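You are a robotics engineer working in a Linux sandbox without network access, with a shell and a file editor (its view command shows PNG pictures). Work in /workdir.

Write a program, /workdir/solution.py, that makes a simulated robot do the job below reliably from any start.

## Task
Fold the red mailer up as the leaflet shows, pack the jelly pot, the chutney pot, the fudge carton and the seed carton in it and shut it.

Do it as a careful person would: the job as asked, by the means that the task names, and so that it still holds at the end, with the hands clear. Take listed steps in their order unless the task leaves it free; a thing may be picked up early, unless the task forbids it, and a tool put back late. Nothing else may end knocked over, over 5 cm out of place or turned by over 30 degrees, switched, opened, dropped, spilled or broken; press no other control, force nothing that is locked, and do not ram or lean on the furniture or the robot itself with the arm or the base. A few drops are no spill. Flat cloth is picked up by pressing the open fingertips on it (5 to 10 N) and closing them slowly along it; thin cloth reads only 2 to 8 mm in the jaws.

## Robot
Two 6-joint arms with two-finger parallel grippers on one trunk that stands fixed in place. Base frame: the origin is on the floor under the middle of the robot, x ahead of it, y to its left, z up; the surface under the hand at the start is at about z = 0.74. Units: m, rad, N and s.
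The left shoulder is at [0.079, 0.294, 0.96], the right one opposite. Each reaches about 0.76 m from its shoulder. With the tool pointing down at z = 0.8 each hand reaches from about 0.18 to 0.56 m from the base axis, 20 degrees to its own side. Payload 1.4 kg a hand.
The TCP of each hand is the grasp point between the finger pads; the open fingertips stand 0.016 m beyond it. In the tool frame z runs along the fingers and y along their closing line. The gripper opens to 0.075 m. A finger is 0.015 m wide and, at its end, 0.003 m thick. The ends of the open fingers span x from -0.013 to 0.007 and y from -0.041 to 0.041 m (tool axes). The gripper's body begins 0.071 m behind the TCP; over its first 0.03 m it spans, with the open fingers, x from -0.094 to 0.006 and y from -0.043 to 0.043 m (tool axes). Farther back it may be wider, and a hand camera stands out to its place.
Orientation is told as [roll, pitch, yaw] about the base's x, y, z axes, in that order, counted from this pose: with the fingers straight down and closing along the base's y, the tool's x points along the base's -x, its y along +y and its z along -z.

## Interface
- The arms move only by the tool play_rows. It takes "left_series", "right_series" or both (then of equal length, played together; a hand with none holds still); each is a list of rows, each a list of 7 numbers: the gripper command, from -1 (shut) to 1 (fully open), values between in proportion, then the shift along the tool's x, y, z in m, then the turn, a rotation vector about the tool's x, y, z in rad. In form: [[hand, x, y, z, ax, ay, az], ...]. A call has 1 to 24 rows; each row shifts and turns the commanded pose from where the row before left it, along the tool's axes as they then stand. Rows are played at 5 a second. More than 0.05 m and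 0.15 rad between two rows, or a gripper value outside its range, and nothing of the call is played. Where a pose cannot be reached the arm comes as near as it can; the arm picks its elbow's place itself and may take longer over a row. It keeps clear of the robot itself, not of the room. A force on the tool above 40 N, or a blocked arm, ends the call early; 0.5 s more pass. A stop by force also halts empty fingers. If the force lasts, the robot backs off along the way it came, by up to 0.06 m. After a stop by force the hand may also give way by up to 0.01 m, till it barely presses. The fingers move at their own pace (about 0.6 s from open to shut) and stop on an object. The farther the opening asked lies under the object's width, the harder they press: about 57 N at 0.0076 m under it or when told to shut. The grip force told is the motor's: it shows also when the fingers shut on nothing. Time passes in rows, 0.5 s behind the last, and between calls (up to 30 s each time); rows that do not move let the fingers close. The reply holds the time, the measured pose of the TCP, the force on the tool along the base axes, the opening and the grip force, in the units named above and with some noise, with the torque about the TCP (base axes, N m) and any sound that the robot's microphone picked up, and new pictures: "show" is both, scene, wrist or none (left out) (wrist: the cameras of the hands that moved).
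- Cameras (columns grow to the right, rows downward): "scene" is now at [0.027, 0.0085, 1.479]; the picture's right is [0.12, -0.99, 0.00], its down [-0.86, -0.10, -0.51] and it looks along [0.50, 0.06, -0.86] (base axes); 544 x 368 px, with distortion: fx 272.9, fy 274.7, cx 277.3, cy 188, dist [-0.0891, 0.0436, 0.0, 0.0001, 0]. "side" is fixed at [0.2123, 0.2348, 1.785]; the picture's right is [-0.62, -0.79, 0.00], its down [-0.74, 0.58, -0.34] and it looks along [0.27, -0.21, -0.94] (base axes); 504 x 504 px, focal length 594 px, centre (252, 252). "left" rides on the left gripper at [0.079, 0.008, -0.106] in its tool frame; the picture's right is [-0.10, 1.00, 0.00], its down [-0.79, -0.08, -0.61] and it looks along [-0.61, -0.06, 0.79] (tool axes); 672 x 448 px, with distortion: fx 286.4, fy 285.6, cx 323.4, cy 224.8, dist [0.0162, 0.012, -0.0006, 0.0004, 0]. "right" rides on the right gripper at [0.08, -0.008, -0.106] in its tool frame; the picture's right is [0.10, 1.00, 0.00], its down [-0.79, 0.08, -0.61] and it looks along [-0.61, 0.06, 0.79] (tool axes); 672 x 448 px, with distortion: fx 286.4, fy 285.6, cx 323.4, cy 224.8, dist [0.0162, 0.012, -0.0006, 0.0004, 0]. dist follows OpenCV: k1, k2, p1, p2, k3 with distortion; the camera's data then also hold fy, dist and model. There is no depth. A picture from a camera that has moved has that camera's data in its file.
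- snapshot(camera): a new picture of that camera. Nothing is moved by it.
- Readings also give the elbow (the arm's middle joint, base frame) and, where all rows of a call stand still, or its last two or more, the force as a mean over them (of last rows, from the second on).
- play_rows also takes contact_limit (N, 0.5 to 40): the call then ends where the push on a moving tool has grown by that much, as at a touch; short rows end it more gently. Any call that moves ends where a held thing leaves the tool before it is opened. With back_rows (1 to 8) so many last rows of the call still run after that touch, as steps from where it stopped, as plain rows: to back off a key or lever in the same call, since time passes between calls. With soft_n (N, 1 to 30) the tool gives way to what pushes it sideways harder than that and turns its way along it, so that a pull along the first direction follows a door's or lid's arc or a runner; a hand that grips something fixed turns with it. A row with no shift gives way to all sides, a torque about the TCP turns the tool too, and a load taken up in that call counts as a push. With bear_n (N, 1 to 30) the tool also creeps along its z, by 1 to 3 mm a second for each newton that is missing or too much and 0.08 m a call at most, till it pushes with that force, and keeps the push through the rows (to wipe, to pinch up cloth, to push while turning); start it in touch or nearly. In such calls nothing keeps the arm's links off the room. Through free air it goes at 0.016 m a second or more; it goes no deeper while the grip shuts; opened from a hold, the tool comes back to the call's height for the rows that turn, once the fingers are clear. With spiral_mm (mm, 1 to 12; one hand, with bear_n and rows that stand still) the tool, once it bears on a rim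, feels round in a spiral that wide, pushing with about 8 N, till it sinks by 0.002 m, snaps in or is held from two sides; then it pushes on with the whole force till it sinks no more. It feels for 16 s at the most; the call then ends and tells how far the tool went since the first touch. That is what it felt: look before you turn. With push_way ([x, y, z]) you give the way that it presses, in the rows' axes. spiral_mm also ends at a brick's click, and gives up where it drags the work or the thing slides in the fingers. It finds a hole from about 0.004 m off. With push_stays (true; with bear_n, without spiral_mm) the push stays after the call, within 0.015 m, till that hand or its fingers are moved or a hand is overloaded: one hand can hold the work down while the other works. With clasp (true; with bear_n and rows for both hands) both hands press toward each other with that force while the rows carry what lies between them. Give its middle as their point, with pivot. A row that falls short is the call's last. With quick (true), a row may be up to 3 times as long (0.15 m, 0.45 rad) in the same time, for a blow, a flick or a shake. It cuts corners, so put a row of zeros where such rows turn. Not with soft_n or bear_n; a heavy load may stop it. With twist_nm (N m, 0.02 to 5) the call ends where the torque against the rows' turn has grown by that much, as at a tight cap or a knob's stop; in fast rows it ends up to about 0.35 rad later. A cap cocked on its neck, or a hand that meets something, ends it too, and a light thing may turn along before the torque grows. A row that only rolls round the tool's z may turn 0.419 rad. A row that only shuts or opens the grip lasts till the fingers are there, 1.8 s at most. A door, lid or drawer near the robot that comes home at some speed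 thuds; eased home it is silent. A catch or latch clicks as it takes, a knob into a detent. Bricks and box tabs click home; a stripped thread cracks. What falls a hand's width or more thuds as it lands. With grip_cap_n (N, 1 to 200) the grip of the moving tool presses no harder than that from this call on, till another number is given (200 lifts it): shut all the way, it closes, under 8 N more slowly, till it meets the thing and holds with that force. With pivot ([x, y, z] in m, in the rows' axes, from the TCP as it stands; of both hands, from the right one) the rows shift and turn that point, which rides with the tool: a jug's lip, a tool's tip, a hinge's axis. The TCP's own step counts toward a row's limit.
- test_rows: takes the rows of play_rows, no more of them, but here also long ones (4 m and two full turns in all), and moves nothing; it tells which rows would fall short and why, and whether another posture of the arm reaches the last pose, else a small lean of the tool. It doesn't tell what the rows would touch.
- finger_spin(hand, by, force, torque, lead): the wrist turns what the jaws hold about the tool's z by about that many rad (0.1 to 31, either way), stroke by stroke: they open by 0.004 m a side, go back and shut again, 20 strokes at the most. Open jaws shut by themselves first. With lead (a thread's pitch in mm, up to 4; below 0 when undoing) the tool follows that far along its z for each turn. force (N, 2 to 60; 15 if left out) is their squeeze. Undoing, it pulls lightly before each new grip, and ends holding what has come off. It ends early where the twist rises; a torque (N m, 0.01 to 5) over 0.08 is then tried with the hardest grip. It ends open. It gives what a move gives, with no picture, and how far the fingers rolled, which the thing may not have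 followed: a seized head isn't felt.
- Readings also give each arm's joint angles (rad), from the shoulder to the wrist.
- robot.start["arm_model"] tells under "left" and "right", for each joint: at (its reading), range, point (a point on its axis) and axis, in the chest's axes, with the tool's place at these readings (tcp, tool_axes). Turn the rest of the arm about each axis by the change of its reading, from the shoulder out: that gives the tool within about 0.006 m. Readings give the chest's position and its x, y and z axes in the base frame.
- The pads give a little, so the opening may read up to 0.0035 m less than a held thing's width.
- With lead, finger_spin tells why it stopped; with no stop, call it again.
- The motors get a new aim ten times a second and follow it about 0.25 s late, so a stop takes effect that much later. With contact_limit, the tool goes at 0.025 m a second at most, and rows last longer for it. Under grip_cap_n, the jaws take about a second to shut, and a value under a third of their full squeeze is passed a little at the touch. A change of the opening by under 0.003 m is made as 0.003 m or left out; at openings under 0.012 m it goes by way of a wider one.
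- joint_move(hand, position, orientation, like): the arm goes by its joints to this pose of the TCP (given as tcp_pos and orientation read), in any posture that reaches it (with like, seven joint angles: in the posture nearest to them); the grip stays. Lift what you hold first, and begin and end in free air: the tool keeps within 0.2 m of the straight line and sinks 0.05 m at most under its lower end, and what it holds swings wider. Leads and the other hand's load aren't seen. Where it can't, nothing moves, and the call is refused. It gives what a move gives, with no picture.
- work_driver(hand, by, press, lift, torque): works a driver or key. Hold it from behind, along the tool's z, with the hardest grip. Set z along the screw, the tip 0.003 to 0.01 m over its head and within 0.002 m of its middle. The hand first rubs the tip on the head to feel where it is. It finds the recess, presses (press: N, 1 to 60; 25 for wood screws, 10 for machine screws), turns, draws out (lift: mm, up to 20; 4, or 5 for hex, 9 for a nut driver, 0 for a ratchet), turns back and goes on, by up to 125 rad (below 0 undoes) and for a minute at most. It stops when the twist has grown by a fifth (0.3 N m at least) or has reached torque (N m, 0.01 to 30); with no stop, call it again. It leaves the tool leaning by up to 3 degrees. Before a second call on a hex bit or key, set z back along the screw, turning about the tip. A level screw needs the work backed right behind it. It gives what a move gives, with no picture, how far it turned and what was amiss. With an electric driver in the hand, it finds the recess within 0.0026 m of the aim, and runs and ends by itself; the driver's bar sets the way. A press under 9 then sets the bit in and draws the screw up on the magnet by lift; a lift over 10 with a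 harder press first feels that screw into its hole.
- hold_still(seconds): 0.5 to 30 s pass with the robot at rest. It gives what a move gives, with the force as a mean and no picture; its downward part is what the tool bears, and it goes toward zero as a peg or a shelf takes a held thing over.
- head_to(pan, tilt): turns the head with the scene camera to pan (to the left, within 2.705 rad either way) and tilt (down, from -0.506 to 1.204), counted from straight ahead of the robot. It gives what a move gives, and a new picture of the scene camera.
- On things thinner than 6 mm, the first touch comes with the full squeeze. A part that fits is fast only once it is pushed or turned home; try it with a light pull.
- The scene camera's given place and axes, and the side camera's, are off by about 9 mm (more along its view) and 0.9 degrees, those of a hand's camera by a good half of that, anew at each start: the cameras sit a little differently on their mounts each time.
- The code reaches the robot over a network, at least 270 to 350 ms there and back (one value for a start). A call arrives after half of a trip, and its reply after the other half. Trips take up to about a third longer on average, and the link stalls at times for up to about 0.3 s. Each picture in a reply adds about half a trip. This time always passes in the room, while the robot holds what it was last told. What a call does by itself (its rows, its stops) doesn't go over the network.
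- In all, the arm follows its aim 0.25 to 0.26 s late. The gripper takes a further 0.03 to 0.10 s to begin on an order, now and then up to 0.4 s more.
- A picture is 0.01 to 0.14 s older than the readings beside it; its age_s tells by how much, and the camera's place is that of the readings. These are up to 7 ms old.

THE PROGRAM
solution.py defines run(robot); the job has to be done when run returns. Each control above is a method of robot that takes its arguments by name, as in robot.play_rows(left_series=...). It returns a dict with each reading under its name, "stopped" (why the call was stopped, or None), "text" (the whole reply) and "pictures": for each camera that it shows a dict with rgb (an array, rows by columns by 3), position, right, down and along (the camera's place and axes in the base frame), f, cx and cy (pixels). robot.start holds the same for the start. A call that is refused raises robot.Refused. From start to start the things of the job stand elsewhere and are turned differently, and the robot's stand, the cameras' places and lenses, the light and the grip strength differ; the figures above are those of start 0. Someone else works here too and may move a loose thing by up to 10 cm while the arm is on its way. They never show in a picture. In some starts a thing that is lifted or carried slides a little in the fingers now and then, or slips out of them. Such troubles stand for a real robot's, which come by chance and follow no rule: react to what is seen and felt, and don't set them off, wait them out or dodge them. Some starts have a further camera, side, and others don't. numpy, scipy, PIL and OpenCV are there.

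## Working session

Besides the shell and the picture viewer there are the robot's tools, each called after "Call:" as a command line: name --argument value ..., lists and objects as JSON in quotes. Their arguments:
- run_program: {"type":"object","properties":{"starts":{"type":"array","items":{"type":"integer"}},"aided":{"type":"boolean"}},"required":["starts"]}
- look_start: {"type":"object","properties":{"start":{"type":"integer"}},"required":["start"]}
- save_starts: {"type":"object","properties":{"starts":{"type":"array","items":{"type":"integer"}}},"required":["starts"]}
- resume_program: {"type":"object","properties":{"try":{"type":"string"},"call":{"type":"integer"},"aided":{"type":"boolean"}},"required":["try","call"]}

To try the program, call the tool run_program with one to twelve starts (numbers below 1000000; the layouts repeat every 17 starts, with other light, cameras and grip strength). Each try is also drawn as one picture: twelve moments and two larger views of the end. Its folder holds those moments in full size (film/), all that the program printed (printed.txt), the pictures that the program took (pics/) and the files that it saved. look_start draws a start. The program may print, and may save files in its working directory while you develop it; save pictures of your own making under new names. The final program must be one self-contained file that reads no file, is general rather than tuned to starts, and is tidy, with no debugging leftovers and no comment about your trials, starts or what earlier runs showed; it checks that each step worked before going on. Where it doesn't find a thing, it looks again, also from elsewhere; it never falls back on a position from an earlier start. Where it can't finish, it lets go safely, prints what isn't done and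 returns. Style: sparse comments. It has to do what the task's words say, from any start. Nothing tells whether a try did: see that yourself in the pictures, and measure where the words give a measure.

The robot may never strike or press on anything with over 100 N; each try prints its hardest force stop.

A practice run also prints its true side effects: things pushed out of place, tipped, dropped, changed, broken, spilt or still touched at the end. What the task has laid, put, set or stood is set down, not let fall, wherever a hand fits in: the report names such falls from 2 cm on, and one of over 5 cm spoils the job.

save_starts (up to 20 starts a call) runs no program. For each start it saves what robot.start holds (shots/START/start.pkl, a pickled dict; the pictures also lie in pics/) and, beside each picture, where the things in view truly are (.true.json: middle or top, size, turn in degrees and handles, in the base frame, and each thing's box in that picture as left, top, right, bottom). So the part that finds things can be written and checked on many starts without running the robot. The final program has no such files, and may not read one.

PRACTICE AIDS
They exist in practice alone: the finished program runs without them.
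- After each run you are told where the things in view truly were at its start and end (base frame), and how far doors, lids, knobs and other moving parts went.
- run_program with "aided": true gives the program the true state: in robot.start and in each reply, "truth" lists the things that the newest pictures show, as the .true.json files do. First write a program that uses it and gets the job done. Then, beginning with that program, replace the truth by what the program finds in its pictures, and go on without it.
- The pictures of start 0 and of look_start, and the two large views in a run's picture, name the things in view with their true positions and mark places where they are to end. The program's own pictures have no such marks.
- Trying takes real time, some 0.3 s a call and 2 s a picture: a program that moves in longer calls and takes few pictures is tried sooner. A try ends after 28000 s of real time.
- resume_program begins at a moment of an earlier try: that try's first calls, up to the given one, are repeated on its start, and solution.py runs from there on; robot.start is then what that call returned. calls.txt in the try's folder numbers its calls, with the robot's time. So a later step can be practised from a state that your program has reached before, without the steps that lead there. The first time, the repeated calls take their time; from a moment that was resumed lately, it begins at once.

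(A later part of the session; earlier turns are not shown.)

```bash
cd /workdir && cat src/kin.py src/model.py src/track.py
```

```text
import re

import numpy as np
import cv2
from scipy.spatial.transform import Rotation as Rot

R0 = np.diag([-1., 1., -1.])
SIDE = {'left': 1., 'right': -1.}
Q_LO = np.array([-2.583, -1.536, 0.035, -1.536, 0.035, -2.059])
Q_HI = np.array([3.019, 2.059, 3.054, 1.536, 3.107, 2.059])
ZERO = {hand: np.zeros(6) for hand in SIDE}  # true joint angles less their readings; see Rig


def vec(*a):
    return np.array(a, float)


def unit(v):
    v = np.asarray(v, float)
    return v / np.linalg.norm(v)


def rotv(v):
    return cv2.Rodrigues(np.asarray(v, float))[0]


def logr(R):
    return Rot.from_matrix(R).as_rotvec()


def rx(deg):
    return rotv([np.radians(deg), 0, 0])


def ry(deg):
    return rotv([0, np.radians(deg), 0])


def rz(deg):
    return rotv([0, 0, np.radians(deg)])


def wrap(a, half=np.pi):
    return (a + half) % (2 * half) - half


def fk(hand, q, links=False, zero=None):
    s, q = SIDE[hand], q + (ZERO[hand] if zero is None else zero)
    pts = [(.06, .3 * s, .96), (.08, .3 * s, .96), (.08, .3 * s, 1.224), (.325, .3 * s, 1.284),
           (.399, .3 * s, 1.284), (.399, .3 * s, 1.284)]
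    axes = [(0, 0, -s), (0, 1, 0), (0, 1, 0), (0, 1, 0), (0, 0, s), (-s, 0, 0)]
    R, t, out = np.eye(3), np.zeros(3), []
    for p, a, d in zip(pts, axes, q - [0, 0, np.pi / 2, 0, np.pi / 2, 0]):
        p, J = np.array(p), rotv(np.array(a) * d)
        out.append((R @ p + t, R @ np.array(a, float)))
        t = t + R @ (p - J @ p)
        R = R @ J
    pose = R @ vec(.5653, .3 * s, 1.24) + t, R @ np.array([[0, 0, 1.], [0, 1, 0], [-1, 0, 0]])
    return (*pose, out) if links else pose


def ik(hand, p, R, zero=None):
    """Joint angles for a TCP pose and the least room left to a joint's end (rad, below 0: out of reach)."""
    s = SIDE[hand]
    w = p + R @ vec(-.044, 0, -.1663) - vec(.06, .3 * s, .96)
    az = np.arctan2(w[1], w[0])
    T = rotv([0, 0, -az]) @ R
    z = T[:, 2]
    side = np.arcsin(np.clip(z[1], -1, 1))
    pitch = np.arctan2(-z[2], z[0])
    X = rotv([0, 0, -side]) @ rotv([0, -pitch, 0]) @ T[:, 1]
    roll = np.arctan2(X[2], X[1])
    r, h = np.hypot(w[0], w[1]) - .02 - .074 * np.cos(pitch), w[2] + .074 * np.sin(pitch)
    a, b, d = .264, np.hypot(.245, .06), np.hypot(r, h)
    over = max(0., d - (a + b))
    d = min(d, a + b - 1e-9)
    q2 = np.arctan2(r, h) - np.arccos(np.clip((a * a + d * d - b * b) / (2 * a * d), -1, 1))
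    q3 = np.pi - np.arccos(np.clip((a * a + b * b - d * d) / (2 * a * b), -1, 1)) + np.arctan2(.06, .245)
    q = vec(-s * az, q2, q3, pitch - q2 - q3 + np.pi / 2, np.pi / 2 + s * side, -s * roll)
    q -= ZERO[hand] if zero is None else zero
    room = min((q - Q_LO).min(), (Q_HI - q).min(), q[2] - .45 - 10 * over)
    return q, room


def jacobian(hand, q, point):
    links = fk(hand, q, True)[2]
    return np.array([np.r_[np.cross(a, point - o), a] for o, a in links]).T


KP = vec(80, 80, 80, 10, 10, 10)


def loaded(hand, p, R, point, force):
    """The command under which the soft arm stands at p, R while its point pushes with that force."""
    q = ik(hand, p, R)[0]
    return fk(hand, q + jacobian(hand, q, point)[:3].T @ force / KP)


# The mailer. Its frame: u to the right, v toward the lid, w up from the table.
CARD = .003


def _mirror(half):
    return half + [(-u, v) for u, v in reversed(half)]


def _panels():
    notch = [(10.5 * np.sin(a), -116.5 + 10.5 * np.cos(a)) for a in np.radians([15, 45, 70, 90])]
    corner = [(62 + 25 * np.cos(a), 259.5 + 25 * np.sin(a)) for a in np.radians([0, 22, 45, 68, 90])]
    ear = [(100, 62.5), (149, 62.5), (154, 66), (154, 99.5), (128.5, 113.5), (100, 115.5)]
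    out = {'base': (None, (0, 0), (1, 0), _mirror([(103, -59), (103, 59)])),
           'front': ('base', (0, -59), (-1, 0), _mirror(notch + [(100, -116.5), (100, -59)])),
           'back': ('base', (0, 59), (1, 0), _mirror([(100, 59), (100, 117.2)])),
           'lid': ('back', (0, 117.2), (1, 0), _mirror([(92, 117.2), (92, 232)])),
           'tuck': ('lid', (0, 232), (1, 0), _mirror([(87, 232)] + corner))}
    for s, n in ((1, 'R'), (-1, 'L')):
        for name, parent, at, poly in (
                ('fear', 'front', 100, [(u, -v) for u, v in ear]),
                ('bear', 'back', 100, ear),
                ('outer', 'base', 103, [(103, -60.5), (161.2, -60.5), (161.2, 60.5), (103, 60.5)]),
                ('top', 'outer' + n, 161.2, [(161.2, -56.5), (168, -56.5), (168, 56.5), (161.2, 56.5)]),
                ('inner', 'top' + n, 168, [(168, -56), (222.5, -53.5), (222.5, 53.5), (168, 56)]),
                ('wing', 'lid', 92, [(92, 119.5), (102, 123), (112, 131), (122, 142), (133, 157), (140, 170),
                                     (140, 208), (92, 225)])):
            out[name + n] = (parent, (s * at, 0), (0, -s), [(s * u, v) for u, v in poly])
    table = {}
    for name, (parent, at, axis, poly) in out.items():
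        poly = np.array(poly, float) / 1000
        if cv2.contourArea(poly.astype(np.float32), True) < 0:
            poly = poly[::-1]
        table[name] = (parent, vec(at[0] / 1000, at[1] / 1000, CARD / 2), vec(*axis, 0), poly)
    return table


PANELS = _panels()
NAMES = list(PANELS)
HINGES = NAMES[1:]
SLOTS = [np.array([(s * .093, t * .019), (s * .098, t * .019), (s * .098, t * .043), (s * .093, t * .043)])
         for s in (1, -1) for t in (1, -1)]


def frames(ang):
    """Each panel's turn and shift from the flat blank, for hinge angles in degrees."""
    out = {'base': (np.eye(3), np.zeros(3))}
    for name in HINGES:
        parent, at, axis, _ = PANELS[name]
        R, t = out[parent]
        J = rotv(axis * np.radians(ang.get(name, 0.)))
        out[name] = (R @ J, t + R @ (at - J @ at))
    return out


def inside(poly, pts):
    a, b = poly, np.roll(poly, -1, 0)
    x, y = pts[:, :1], pts[:, 1:2]
    cross = ((a[:, 1] > y) != (b[:, 1] > y)) & (
        x < a[:, 0] + (y - a[:, 1]) * (b[:, 0] - a[:, 0]) / (b[:, 1] - a[:, 1] + 1e-12))
    return cross.sum(1) % 2 == 1


def _cut_edges(step=.004):
    """Points on the blank's cut edges: panel, place, outward normal."""
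    rows = []
    loops = [(k, PANELS[n][3], 1) for k, n in enumerate(NAMES)]
    loops += [(0, p if cv2.contourArea(p.astype(np.float32), True) > 0 else p[::-1], -1) for p in SLOTS]
    for k, poly, sign in loops:
        for a, b in zip(poly, np.roll(poly, -1, 0)):
            size = np.linalg.norm(b - a)
            n = max(1, int(size / step))
            out = sign * vec(b[1] - a[1], a[0] - b[0]) / size
            for p in a + np.outer((np.arange(n) + .5) / n, b - a):
                beyond = (p + .0007 * out)[None]
                if sign < 0 or not any(inside(PANELS[m][3], beyond)[0] for m in NAMES):
                    if not (abs(p[0]) > .22 and .017 < abs(p[1]) < .045):
                        rows.append((k, *p, *out))
    rows = np.array(rows)
    return rows[:, 0].astype(int), rows[:, 1:3], rows[:, 3:]


EDGE_PANEL, EDGE_AT, EDGE_OUT = _cut_edges()


def hidden(F, eye, pts, own):
    """Which points (mailer frame) another panel hides from the eye."""
    hid = np.zeros(len(pts), bool)
    for k, name in enumerate(NAMES):
        R, t = F[name]
        e, P = R.T @ (eye - t), (pts - t) @ R
        for w in (.0002, CARD - .0002):
            f = (w - e[2]) / (P[:, 2] - e[2] + 1e-12)
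            sel = np.flatnonzero((f > 0) & (f < .999) & (own != k) & ~hid)
            if len(sel):
                hid[sel] = inside(PANELS[name][3], e[:2] + f[sel, None] * (P[sel, :2] - e[:2]))
    return hid


class View:
    """A picture with its camera; R and p may be corrected afterwards."""

    def __init__(self, pic):
        self.rgb = np.asarray(pic['rgb'])
        U, _, Vt = np.linalg.svd(np.c_[pic['right'], pic['down'], pic['along']])
        self.R, self.p = U @ Vt, np.array(pic['position'], float)
        self.f = vec(pic['f'], pic.get('fy', pic['f']))
        self.c = vec(pic['cx'], pic['cy']) - .5
        self.k = np.array(pic.get('dist', np.zeros(5)), float)
        self.h, self.w = self.rgb.shape[:2]
        self.img = cv2.GaussianBlur(self.rgb.astype(np.float32), (0, 0), .6)

    def pixels(self, Q):
        xy = Q[:, :2] / np.maximum(Q[:, 2:], 1e-3)
        r2 = np.minimum((xy ** 2).sum(1, keepdims=True), 3.)
        k1, k2, p1, p2, k3 = self.k
        tang = 2 * xy * (xy @ vec(p2, p1))[:, None] + r2 * vec(p2, p1)
        return (xy * (1 + r2 * (k1 + r2 * (k2 + r2 * k3))) + tang) * self.f + self.c

    def project(self, P):
        return self.pixels((np.atleast_2d(P) - self.p) @ self.R)

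    def rays(self, px):
        K = np.array([[self.f[0], 0, self.c[0]], [0, self.f[1], self.c[1]], [0, 0, 1]])
        xy = cv2.undistortPointsIter(np.asarray(px, float).reshape(-1, 1, 2), K, self.k, None, None,
                                     (3, 30, 1e-9)).reshape(-1, 2)
        return np.c_[xy, np.ones(len(xy))]

    def on_level(self, px, z):
        d = self.rays(px) @ self.R.T
        return self.p + d * ((z - self.p[2]) / d[:, 2:])

    def sees(self, px, rim=3):
        return (px[..., 0] > rim) & (px[..., 0] < self.w - 1 - rim) & (px[..., 1] > rim) & (px[..., 1] < self.h - 1 - rim)

    def sample(self, px, img=None):
        px = px.astype(np.float32)
        return cv2.remap(self.img if img is None else img, px[..., 0], px[..., 1], cv2.INTER_LINEAR,
                         borderMode=cv2.BORDER_REPLICATE)


def redness(c):
    return np.log((c[..., 0] + 6) / (c[..., 1] + 6))


def finger_apex(view, guess):
    """The top of a grey finger's outline near a pixel, or None."""
    x0, y0 = int(guess[0]) - 45, int(guess[1]) - 45
    c = view.img[y0:y0 + 105, x0:x0 + 90]
    tint = np.log((c[..., 0] + 6) / (c[..., 2] + 6))
    grey = cv2.morphologyEx((tint < .36).astype(np.uint8), cv2.MORPH_OPEN, np.ones((2, 2)))
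    _, lab = cv2.connectedComponents(grey)
    ids, count = np.unique(lab[-1][lab[-1] > 0], return_counts=True)
    if not len(ids):
        return None
    body = lab == ids[count.argmax()]
    top = np.flatnonzero(body.any(1))[0]
    if top < 8 or top > 85 or not 2 < body[top + 6].sum() < 16 or not 9 < body[top + 18].sum() < 32:
        return None
    mid = int(np.flatnonzero(body[top + 2]).mean())
    if not 12 <= mid <= 77:
        return None
    warm = (c[..., 0] - c[..., 2])[top - 7:top + 9, mid - 12:mid + 13]
    around = warm[~(cv2.dilate(body.astype(np.uint8), np.ones((5, 5)))[top - 7:top + 9, mid - 12:mid + 13] > 0)]
    back, core = np.median(around), np.percentile(warm[11:], 8)
    if back - core < 20 or np.percentile(around, 5) < core + .55 * (back - core):
        return None
    fine = cv2.resize(warm, None, fx=8, fy=8, interpolation=cv2.INTER_CUBIC) < (back + core) / 2
    rows = np.flatnonzero(fine.sum(1) >= 16)
    if not len(rows):
        return None
    xs = np.nonzero(fine[rows[0]:rows[0] + 24])[1]
    return vec(x0 + mid - 12 + (xs.mean() + .5) / 8 - .5, y0 + top - 7 + rows[0] / 8 - .5)


def camera_shift(view, p, R, gap):
    """How far the hand camera truly sits from its told place (tool axes), from the two open fingertips."""
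    tips = np.array([p + R @ (APEX + vec(0, s * (gap / 2 + APEX_SIDE), 0)) for s in (-1, 1)])
    px = [finger_apex(view, g) for g in view.project(tips)]
    if px[0] is None or px[1] is None:
        return None
    A, b = np.zeros((3, 3)), np.zeros(3)
    for d, t in zip(view.rays(px) @ view.R.T, tips):
        N = np.eye(3) - np.outer(unit(d), unit(d))
        A, b = A + N, b + N @ t
    shift = R.T @ (np.linalg.solve(A, b) - view.p)
    return shift if np.linalg.norm(shift) < .025 else None


APEX, APEX_SIDE = vec(.004, 0, .016), .0016


def hand_hulls(p, R, gap):
    """Convex pieces that cover a gripper with its camera."""
    out = []
    for s in (-1, 1):
        rings = [[(x, s * (gap / 2 + y), z) for x in xs for y in (0, thick)] for xs, thick, z in
                 (((.005, -.005), .003, .016), ((.006, -.028), .008, -.008), ((.006, -.075), .028, -.06))]
        out += [rings[0] + rings[1], rings[1] + rings[2]]
    wide = max(.045, gap / 2 + .028)
    for xs, ys, zs in (((-.1, .008), (-wide, wide), (-.092, -.056)), ((-.075, -.013), (-.031, .031), (-.2, -.09)),
                       ((.07, .105), (-.022, .022), (-.135, -.1)), ((-.02, .08), (-.012, .012), (-.14, -.118))):
        out.append([(x, y, z) for x in xs for y in ys for z in zs])
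    return [p + np.array(h) @ R.T for h in out]


def arm_hulls(hand, q):
    links = fk(hand, q, True)[2]
    ball = np.array([(x, y, z) for x in (-1, 0, 1) for y in (-1, 0, 1) for z in (-1, 0, 1) if x or y or z], float)
    ball /= np.linalg.norm(ball, axis=1, keepdims=True)
    return [np.r_[links[i][0] + ball * r, links[i + 1][0] + ball * r] for i, r in ((1, .06), (2, .065), (3, .058))]


def cover(view, hulls, grow):
    mask = np.zeros((view.h, view.w), np.uint8)
    for h in hulls:
        Q = (h - view.p) @ view.R
        Q = Q[Q[:, 2] > .02]
        if len(Q) > 2:
            cv2.fillConvexPoly(mask, cv2.convexHull(np.clip(view.pixels(Q), -3000, 3000).astype(np.int32)), 1)
    return cv2.dilate(mask, np.ones((2 * grow + 1,) * 2, np.uint8)) > 0


class Mailer:
    def __init__(self, o, yaw, ang=None):
        self.o, self.yaw, self.ang = np.array(o, float), float(yaw), dict(ang or {})

    @property
    def R(self):
        return rz(self.yaw)

    def copy(self):
        return Mailer(self.o, self.yaw, self.ang)

    def world(self, pts):
        return self.o + np.asarray(pts, float) @ self.R.T

    def local(self, pts):
        return (np.asarray(pts, float) - self.o) @ self.R


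def place(F, panel, flat):
    R, t = np.array([F[n][0] for n in NAMES]), np.array([F[n][1] for n in NAMES])
    return np.einsum('nij,nj->ni', R[panel], flat) + t[panel]


def match_edges(view, m, reach, skip=()):
    """Looks for the end of the red across each visible cut edge."""
    F, eye = frames(m.ang), m.local(view.p)
    up = np.array([(F[n][0].T @ (eye - F[n][1]))[2] > CARD / 2 for n in NAMES])
    flat = np.c_[EDGE_AT, CARD * up[EDGE_PANEL]]
    P = place(F, EDGE_PANEL, flat)
    px = view.project(m.world(P))
    across = view.project(m.world(place(F, EDGE_PANEL, flat + .003 * np.c_[EDGE_OUT, 0 * flat[:, 0]]))) - px
    along = view.project(m.world(place(F, EDGE_PANEL, flat + .003 * np.c_[-EDGE_OUT[:, 1], EDGE_OUT[:, 0], 0 * flat[:, 0]]))) - px
    n = np.c_[along[:, 1], -along[:, 0]] / (np.linalg.norm(along, axis=1, keepdims=True) + 1e-9)
    width = (n * across).sum(1)
    n *= np.sign(width)[:, None]
    ok = view.sees(px, 5) & (np.abs(width) > .12 * np.linalg.norm(along, axis=1))
    ok &= ((m.world(P) - view.p) @ view.R[:, 2] > .04) & ~np.isin(EDGE_PANEL, [NAMES.index(k) for k in skip])
    idx = np.flatnonzero(ok)
    idx = idx[~view.blind[px[idx, 1].astype(int), px[idx, 0].astype(int)]]
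    idx = idx[~hidden(F, eye, P[idx], EDGE_PANEL[idx])]
    if not len(idx):
        return None
    px, n = px[idx], n[idx]
    s = np.arange(-reach - 4, reach + 4.1, .5)
    line = px[:, None] + s[:, None] * n[:, None]
    col = view.sample(line)
    red = np.clip((redness(col) - view.red_from) / .25 + .5, 0, 1)
    run = np.cumsum(red, 1)
    i = np.arange(8, len(s) - 8)
    score = (run[:, i - 1] - run[:, i - 7]) / 6 - (run[:, i + 3] - run[:, i]) / 3
    best = (score * np.exp(-.25 * (s[i] / max(reach, 3)) ** 2)).argmax(1)
    k, j = np.arange(len(idx)), i[best]
    a, b = col[k, j - 5], col[k, j + 4]
    mix = ((col[k[:, None], j[:, None] + np.arange(-5, 5)] - b[:, None]) * (a - b)[:, None]).sum(2)
    mix = np.clip(mix / (((a - b) ** 2).sum(1)[:, None] + 1e-6), 0, 1)
    found = px + (s[j] - 2.75 + .5 * mix.sum(1))[:, None] * n
    good = (score[k, best] > .5) & view.sees(found)
    at = np.clip(found, 0, [view.w - 1, view.h - 1]).astype(int)
    good &= ~view.blind[at[:, 1], at[:, 0]]
    return dict(panel=EDGE_PANEL[idx][good], flat=flat[idx][good], px=found[good], n=n[good], tried=EDGE_PANEL[idx])


def fit(m, views, pose_sd=None, ang_sd=None, reaches=(14, 8, 4, 3), skip=()):
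    """Fits the mailer (pose_sd: m, deg; ang_sd: deg by hinge) and each view's pose (view.sd: m, deg) to the edges."""
    m0, ang_sd = m.copy(), ang_sd or {}
    hinges = list(ang_sd)
    own = [pose_sd[0], pose_sd[0], pose_sd[1]] if pose_sd else [1e-6] * 3
    sd = np.array(own + [ang_sd[k] for k in hinges] + [x for v in views for x in [v.sd[0]] * 3 + [v.sd[1]] * 3])
    n0 = 3 + len(hinges)
    base = [(v.p.copy(), v.R.copy()) for v in views]

    def mailer(x):
        return Mailer(m0.o + [x[0], x[1], 0], m0.yaw + x[2],
                      {**m0.ang, **{k: m0.ang.get(k, 0.) + d for k, d in zip(hinges, x[3:n0])}})

    def aim(i, y):
        v, (p, R) = views[i], base[i]
        turn = rotv(np.radians(y[3:]))
        v.p, v.R = v.pivot + turn @ (p - v.pivot) + y[:3], turn @ R

    def points(x, ms):
        mm = mailer(x)
        F = frames(mm.ang)
        return [None if e is None else mm.world(place(F, e['panel'], e['flat'])) for e in ms]

    def miss(v, e, P):
        return ((v.project(P) - e['px']) * e['n']).sum(1)

    x, H, ms = np.zeros(len(sd)), np.diag(1 / sd ** 2), []
    for reach in reaches:
        ms = [match_edges(v, mailer(x), reach, skip) for v in views]
        ms = [e if e is not None and len(e['px']) else None for e in ms]
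        for scale in (reach / 2, reach / 4, max(reach / 8, .6)):
            H, g = np.diag(1 / sd ** 2), x / sd ** 2
            P = points(x, ms)
            moved = [points(x + np.eye(len(x))[k] * sd[k] * 1e-3, ms) for k in range(n0)]
            for i, (v, e) in enumerate(zip(views, ms)):
                if e is None:
                    continue
                at = np.arange(n0 + 6 * i, n0 + 6 * i + 6)
                r = miss(v, e, P[i])
                J = [miss(v, e, q[i]) - r for q in moved]
                for k in at:
                    aim(i, (x + np.eye(len(x))[k] * sd[k] * 1e-3)[at])
                    J.append(miss(v, e, P[i]) - r)
                at = np.r_[np.arange(n0), at]
                J = np.array(J).T / (sd[at] * 1e-3)
                w = 1 / (1 + (r / scale) ** 2) ** 2 / max(scale, 1.5) ** 2
                H[np.ix_(at, at)] += J.T @ (J * w[:, None])
                g[at] += J.T @ (r * w)
                e['miss'] = r
            x = x - np.linalg.solve(H, g)
            for i in range(len(views)):
                aim(i, x[n0 + 6 * i:n0 + 6 * i + 6])
    out = mailer(x)
    spread = np.sqrt(np.diag(np.linalg.inv(H)))
    out.spread = dict(zip(['x', 'y', 'yaw'] + hinges, spread))
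    out.hits, out.tried = np.zeros(len(NAMES)), np.zeros(len(NAMES))
    for i, (v, e) in enumerate(zip(views, ms)):
        v.match, v.spread = e, spread[n0 + 6 * i:n0 + 6 * i + 6]
        if e is not None:
            out.hits += np.bincount(e['panel'][np.abs(e['miss']) < 1.5], minlength=len(NAMES))
            out.tried += np.bincount(e['tried'], minlength=len(NAMES))
    out.cost = float((x ** 2 / sd ** 2).sum())
    return out
```

```bash
cd /workdir && cat src/motion.py src/job.py src/fold.py
```

```text
TABLE = .74
TIP = vec(0, 0, .016)
OPEN = .075
UP = vec(0, 0, 1)
PLAY = np.radians([.18, .04, .03, .03, .05, .07])
LEAD = np.radians([.17, .6, .4, .28, .37, .3]) + PLAY


def sd(deg):
    return np.sin(np.radians(deg))


def cd(deg):
    return np.cos(np.radians(deg))


def tool(tip, along, camera, at=TIP):
    """The TCP pose that puts the hand's point `at` on tip, with the fingers along and the camera toward camera."""
    z = unit(along)
    x = unit(camera - z * (z @ camera))
    R = np.c_[x, np.cross(z, x), z]
    return tip - R @ at, R


class Trouble(Exception):
    pass


class Arms:
    """Plays ways, lists of (position, axes) or (position, axes, opening), leading each joint by its friction."""

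    def __init__(self, robot):
        self.robot, self.now = robot, robot.start
        self.aim, self.sent, self.lead = {}, {}, {}
        for hand in SIDE:
            self._anew(hand)
        self.gap = {h: min(OPEN, self.opening(h)) for h in SIDE}

    def _anew(self, hand):
        self.lead[hand] = np.zeros(6)
        self.aim[hand], self.sent[hand] = self.pose(hand), self.reading(hand)

    def reading(self, hand):
        return (np.array(self.now[hand + '_tcp_pos'], float),
                Rot.from_euler('xyz', self.now[hand + '_orientation']).as_matrix() @ R0)

    def joints(self, hand):
        return ik(hand, *self.reading(hand), zero=0)[0] - PLAY * self.lead[hand] / LEAD

    def pose(self, hand):
        return fk(hand, self.joints(hand))

    def point(self, hand, at=TIP):
        p, R = self.pose(hand)
        return p + R @ at

    def opening(self, hand):
        return self.now[hand + '_finger_gap']

    def _steps(self, ways, step, turn):
        at = {h: (*self.aim[h], self.gap[h]) for h in ways}
        out = {h: [] for h in ways}
        for k in range(max(len(w) for w in ways.values())):
            to = {h: (*w[min(k, len(w) - 1)], at[h][2])[:3] for h, w in ways.items()}
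            spin = {h: logr(at[h][1].T @ to[h][1]) for h in ways}
            n = max(max(np.linalg.norm(to[h][0] - at[h][0]) / step, np.linalg.norm(spin[h]) / turn) for h in ways)
            n = max(1, int(np.ceil(n - 1e-6)))
            for h in ways:
                (p, R, _), (p1, R1, gap) = at[h], to[h]
                a, b = p + R @ TIP, p1 + R1 @ TIP
                for f in np.arange(1, n + 1) / n:
                    Rf = R @ rotv(spin[h] * f)
                    out[h].append((a + (b - a) * f - Rf @ TIP, Rf, gap))
            at = to
        return out

    def _row(self, hand, p, R, gap):
        q = ik(hand, p, R)[0]
        self.lead[hand] = np.clip(self.lead[hand] + np.clip(2 * (q - ik(hand, *self.aim[hand])[0]), -LEAD, LEAD), -LEAD, LEAD)
        (p0, A), (p1, B) = self.sent[hand], fk(hand, q + self.lead[hand], zero=0)
        shift, spin = [v * min(1, most / (np.linalg.norm(v) + 1e-9)) for v, most in ((A.T @ (p1 - p0), .049), (logr(A.T @ B), .148))]
        self.aim[hand], self.gap[hand], self.sent[hand] = (p, R), gap, (p0 + A @ shift, A @ rotv(spin))
        return [float(a) for a in (np.clip(2 * gap / OPEN - 1, -1, 1), *shift, *spin)]

    def play(self, ways, step=.033, turn=.125, carrying=False, **options):
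        """True if every row was played."""
        steps, k = self._steps(ways, step, turn), 0
        while k < len(next(iter(steps.values()))):
            series = {h + '_series': [self._row(h, *r) for r in rows[k:k + 24]] for h, rows in steps.items()}
            self.now = self.robot.play_rows(**series, **options)
            k += 24
            if self.now['stopped'] or 'out of reach' in self.now['text']:
                for h in ways:
                    self._anew(h)
                slip = re.search(r'in row (\d+)[^:]*: the held thing left', self.now['text'])
                if carrying or not slip:
                    return False
                k += int(slip[1]) - 25
        return True

    def settle(self, *hands, within=.002):
        """Makes up, in free air, for what the hands stand off their aims."""
        for _ in range(2):
            off = {h: self.aim[h] for h in hands
                   if np.linalg.norm(self.aim[h][0] + self.aim[h][1] @ TIP - self.point(h)) > within}
            if not off:
                return
            for h in off:
                self.aim[h], self.sent[h] = self.pose(h), fk(h, self.joints(h) + self.lead[h], zero=0)
            self.play({h: [to, to] for h, to in off.items()})

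    def move(self, hand, *way, **options):
        return self.play({hand: list(way)}, **options)

    def swing(self, hand, to, start=None):
        """A way to a pose along which the joints turn evenly."""
        q0, q1 = ik(hand, *(start or self.aim[hand])[:2])[0], ik(hand, *to[:2])[0]
        n = int(np.abs(q1 - q0).max() / .13) + 1
        return [(*fk(hand, q0 + (q1 - q0) * i / n), *to[2:]) for i in range(1, n)] + [to]

    def raised(self, hand, by):
        p, R = self.pose(hand)
        return p + UP * by, R

    def push(self, hand):
        """The force that the fingertips put on things, from how far the joints lag."""
        q = self.joints(hand)
        trust = 1 / vec(.45, 1.2, .6, .07, .07, .05)
        J = jacobian(hand, q, self.point(hand))[:3].T * trust[:, None]
        return np.linalg.lstsq(J, KP * (ik(hand, *self.sent[hand], zero=0)[0] - self.lead[hand] - q) * trust, rcond=None)[0]


BACK = vec(-1, 0, 0)
U, V = vec(1, 0, 0), vec(0, 1, 0)
OTHER = {'left': 'right', 'right': 'left'}


def _blank_depth(cell=.002):
    mask = np.zeros((260, 260), np.uint8)
    for _, _, _, poly in PANELS.values():
        cv2.fillPoly(mask, [np.round((poly + (.26, .16)) / cell).astype(np.int32)], 1)
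    return cv2.distanceTransform(mask, cv2.DIST_L2, 5) * cell


DEPTH = _blank_depth()


def depth_on_blank(uv):
    i = np.clip(np.round((uv[..., :2] + (.26, .16)) / .002).astype(int), 0, 259)
    return DEPTH[i[..., 1], i[..., 0]]


def rest(hand):
    return tool(vec(.3, .33 * SIDE[hand], TABLE + .2), -UP, BACK)


def pressing(hand, tip):
    out = vec(tip[0] - .06, tip[1] - .3 * SIDE[hand], 0)
    far = np.clip((np.linalg.norm(out) - .4) / .15, 0, 1)
    return tool(tip, vec(0, -.25 * SIDE[hand], -1) + .5 * far * unit(out), BACK)


class Job:
    def __init__(self, robot):
        self.robot, self.arms = robot, Arms(robot)
        self.box = None
        self.near_edge = .25

    def pose(self, tip, along, camera, at=TIP):
        """A hand pose given in the mailer's frame."""
        m = self.box
        return tool(m.world(tip), m.R @ np.asarray(along, float), m.R @ np.asarray(camera, float), at)

    def clear(self, *hands, lift=.06):
        a = self.arms
        ways = {h: [a.raised(h, lift)] for h in hands}
        a.play({h: w + a.swing(h, rest(h), w[0]) for h, w in ways.items()})

    def strokes(self, shift, turn):
        """Two fingertip paths that drag the blank by shift and turn; the tips slip, so they go twice as far."""
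        m, n = self.box, 6
        grid = np.array([(u, v, 0) for u in np.arange(-.21, .22, .02) for v in np.arange(-.1, .28, .02)])
        path = [m.world(grid[depth_on_blank(grid) > .012])]
        ok = np.ones(len(path[0]), bool)
        for i in range(n):
            o = m.o + shift * i / n
            path.append((path[-1] - o) @ rz(2 * turn / n).T + o + 2 * shift / n)
            after = Mailer(m.o + shift * (i + 1) / n, m.yaw + turn * (i + 1) / n)
            ok &= (depth_on_blank(after.local(path[-1])) > .015) & (path[-1][:, 0] > self.near_edge + .02)
        path = np.array(path)[:, ok & (path[0][:, 0] > self.near_edge + .02)]
        path = path[:, np.linalg.norm(path[-1] - path[0], axis=1) < .2]
        can = {h: path[:, [all(ik(h, *pressing(h, p + UP * z))[1] > .08 for p in path[::3, k] for z in (0, .06))
                           for k in range(path.shape[1])]] for h in SIDE}
        if not can['left'].size or not can['right'].size:
            return None
        d = can['left'][:, :, None] - can['right'][:, None]
        apart = np.linalg.norm(d, axis=3).min(0)
        centre = np.linalg.norm((can['left'][0, :, None] + can['right'][0, None]) / 2 - m.world((0, .05, 0)), axis=2)
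        score = np.where((d[..., 1].min(0) > .12) & (apart > .17), np.minimum(apart, .26) - .5 * centre, -1)
        i, j = np.unravel_index(score.argmax(), score.shape)
        return None if score[i, j] < 0 else {'left': can['left'][:, i], 'right': can['right'][:, j]}

    def drag(self, o, yaw):
        a = self.arms
        for _ in range(12):
            self.look()
            shift, turn = o - self.box.o, wrap(yaw - self.box.yaw, 180)
            if np.linalg.norm(shift) < .012 and abs(turn) < 4:
                return
            for part in (1, .75, .55, .4, .3, .2, .12):
                paths = self.strokes(shift * part, turn * part)
                if paths:
                    break
            else:
                raise Trouble('no way to drag the blank')
            a.play({h: a.swing(h, (*pressing(h, p[0] + UP * .05), 0)) for h, p in paths.items()})
            ways = {}
            for h, p in paths.items():
                end = p[-1] + .012 * unit(p[-1] - p[-2])
                ways[h] = [pressing(h, q - UP * .009) for q in (*p[:-1], end)] + [pressing(h, p[-1] + UP * .05)]
            a.play(ways, step=.015)
        raise Trouble('the blank does not come into place')


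def leaning(out, tilt):
    """The direction of fingers that come from the side `out`, tilted from the vertical."""
    return -out * sd(tilt) - UP * cd(tilt)


def behind(out, hinge, r, angle, off=0.):
    """A point at r from a hinge of the base, off behind a wall that stands at this angle."""
    return out * (hinge + r * cd(angle) + off * sd(angle)) + UP * (CARD / 2 + r * sd(angle) - off * cd(angle))


class Folding(Job):
    def pad(self, out, side, tip, tilt, gap=.07, forward=0, finger=1):
        """The open hand with its outer (1) or inner (-1) fingertip at tip."""
        along = leaning(out, tilt) * cd(forward) - side * sd(forward)
        return (*self.pose(tip + finger * (UP * sd(tilt) - out * cd(tilt)) * gap / 2, along, side), gap)

    def hold(self, hand, tip, along, camera, force=17, via=()):
        a = self.arms
        first, *rest_ = [self.pose(p, along, camera) for p in (*via, tip + UP * .04, tip + UP * .015)]
        a.move(hand, *a.swing(hand, (*first, 0)), *rest_)
        a.settle(hand)
        at = self.pose(tip, along, camera)
        a.move(hand, at, loaded(hand, *at, self.box.world(tip), -UP * force), step=.01)
        say(self, 'hold', [hand])  #D

    def prise(self, hand, out, side, hinge, size, upto, force, forward=0):
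        """Lifts a flat flap by friction on its edge till its creases keep it off the table."""
        a = self.arms

        def at(r, angle, dz=0., along=0., down=0.):
            tip = behind(out, hinge, r, angle, CARD / 2) + UP * dz
            p, R, gap = self.pad(out, side, tip, 16 - 1.3 * angle, forward=forward)
            push = -along * (out * cd(angle) + UP * sd(angle)) - down * UP
            return (*loaded(hand, p, R, self.box.world(tip), self.box.R @ push), gap)

        a.move(hand, *a.swing(hand, at(size + .012, 0, .04)), at(size + .012, 0, .012))
        a.settle(hand)
        a.move(hand, at(size + .012, 0, down=3), at(size - .012, 0, down=3), at(size - .005, 0, along=force, down=4), step=.006)
        say(self, 'push', [hand])  #D
        a.move(hand, *[at(size - .005, x, along=force) for x in np.linspace(0, upto, 9)], step=.012)
        say(self, 'up', [hand])  #D
        a.now = self.robot.hold_still(seconds=3)
        say(self, 'wait', [hand])  #D
        a.move(hand, at(size + .025, upto), step=.02)
        say(self, 'off', [hand])  #D

    def wait(self, seconds):
        self.arms.now = self.robot.hold_still(seconds=seconds)

    def release(self, hand, by=.05):
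        a = self.arms
        a.move(hand, a.raised(hand, .004), a.raised(hand, by), step=.02)

    def raise_lid(self, f, b, near):
        a = self.arms
        self.hold(f, vec(0, -.025, CARD), leaning(-V, 47), near)
        self.look()
        self.prise(b, V, near, .059, .2255, 32, 6)
        a.move(b, self.pad(V, near, V * .31 + UP * .04, 48), self.pad(V, near, V * .303 + UP * .012, 48))
        a.settle(b)
        a.move(b, self.pad(V, near, V * .303, 48), self.pad(V, near, V * .25, 48), step=.008)
        say(self, 'under', [b])  #D
        arc = [self.pad(V, near, behind(V, .059, .19, x, .003), min(48, 98 - .8 * x)) for x in range(10, 91, 10)]
        a.move(b, *arc, step=.025)
        self.wait(4)
        say(self, 'raised', [b])  #D
        a.move(b, *arc[:3:-1], self.pad(V, near, behind(V, .059, .26, 45), 45), step=.025)
        self.release(f, .03)
        say(self, 'out', [b])  #D

    def front_wall(self, f, b, near):
        a = self.arms

        def on_lid(r, angle):
            return (*self.pose(behind(V, .059, r, angle, -.005), leaning(V, 25) - .2 * near, near), 0)

        def under(r, angle):
            return self.pose(behind(-V, .059, r, angle, .005), leaning(-V, 55), near)

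        a.play({f: [self.pose(vec(0, -.15, .04), leaning(-V, 55), near), self.pose(vec(0, -.15, .012), leaning(-V, 55), near)],
                b: [on_lid(.26, 45), on_lid(.26, 62), on_lid(.15, 75)]})
        self.look()
        a.move(b, *[on_lid(.15, x) for x in (60, 45, 30, 15)], step=.015)
        say(self, 'tipped')  #D
        a.move(f, self.pose(vec(0, -.082, .008), leaning(-V, 55), near), step=.015)
        say(self, 'under', [f])  #D
        a.move(b, *[on_lid(.15, x) for x in (30, 50, 75)], step=.015)
        self.look()
        self.hold(b, vec(0, .003, CARD), leaning(V, 25) - .15 * near, near)
        self.look()
        for x in (45, 90, 120, 150):
            a.move(f, *[under(.042, y) for y in (x - 30, x - 15, x)], step=.01)
            say(self, f'a{x}')  #D
        self.wait(6)
        say(self, 'waited')  #D
        a.move(f, under(.042, 120), under(.042, 90), under(.045, 60), under(.09, 40), step=.012)
        self.release(b, .09)
        say(self, 'front')  #D

    def back_wall(self, f, b, near):
        a = self.arms

        def under(r, angle, tilt):
            return self.pose(behind(V, .059, r, angle, .005), leaning(V, tilt), near)

        a.move(b, under(.15, 75, 25), under(.27, 62, 30), under(.28, 35, 50), under(.25, 22, 55), under(.13, 30, 55))
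        self.look()
        self.hold(f, vec(0, .01, CARD), leaning(-V, 25) - .15 * near, near, via=[vec(0, -.1, .1), vec(0, -.01, .09)])
        self.look()
        a.move(b, under(.11, 55, 55), under(.1, 75, 52), under(.09, 100, 42), under(.09, 108, 40), step=.015)
        self.wait(3)
        say(self, 'second')  #D
        a.move(b, under(.1, 75, 52), under(.11, 50, 55), step=.015)
        self.release(f, .08)
        a.move(f, *[self.pose(p, leaning(-V, 55), near) for p in (vec(0, -.09, .08), vec(0, -.09, .02), vec(0, -.067, .008))])
        say(self, 'block')  #D
        for x in (80, 100, 125, 145, 162):
            a.move(b, under(.06, x, np.clip(130 - .8 * x, 15, 52)), step=.012)
            say(self, f'a{x}')  #D
        self.wait(6)
        say(self, 'waited')  #D
        a.move(b, under(.06, 125, 30), under(.07, 90, 45), under(.11, 55, 55), step=.015)
        a.move(f, self.pose(vec(0, -.12, .04), leaning(-V, 50), near))
        say(self, 'back')  #D
```

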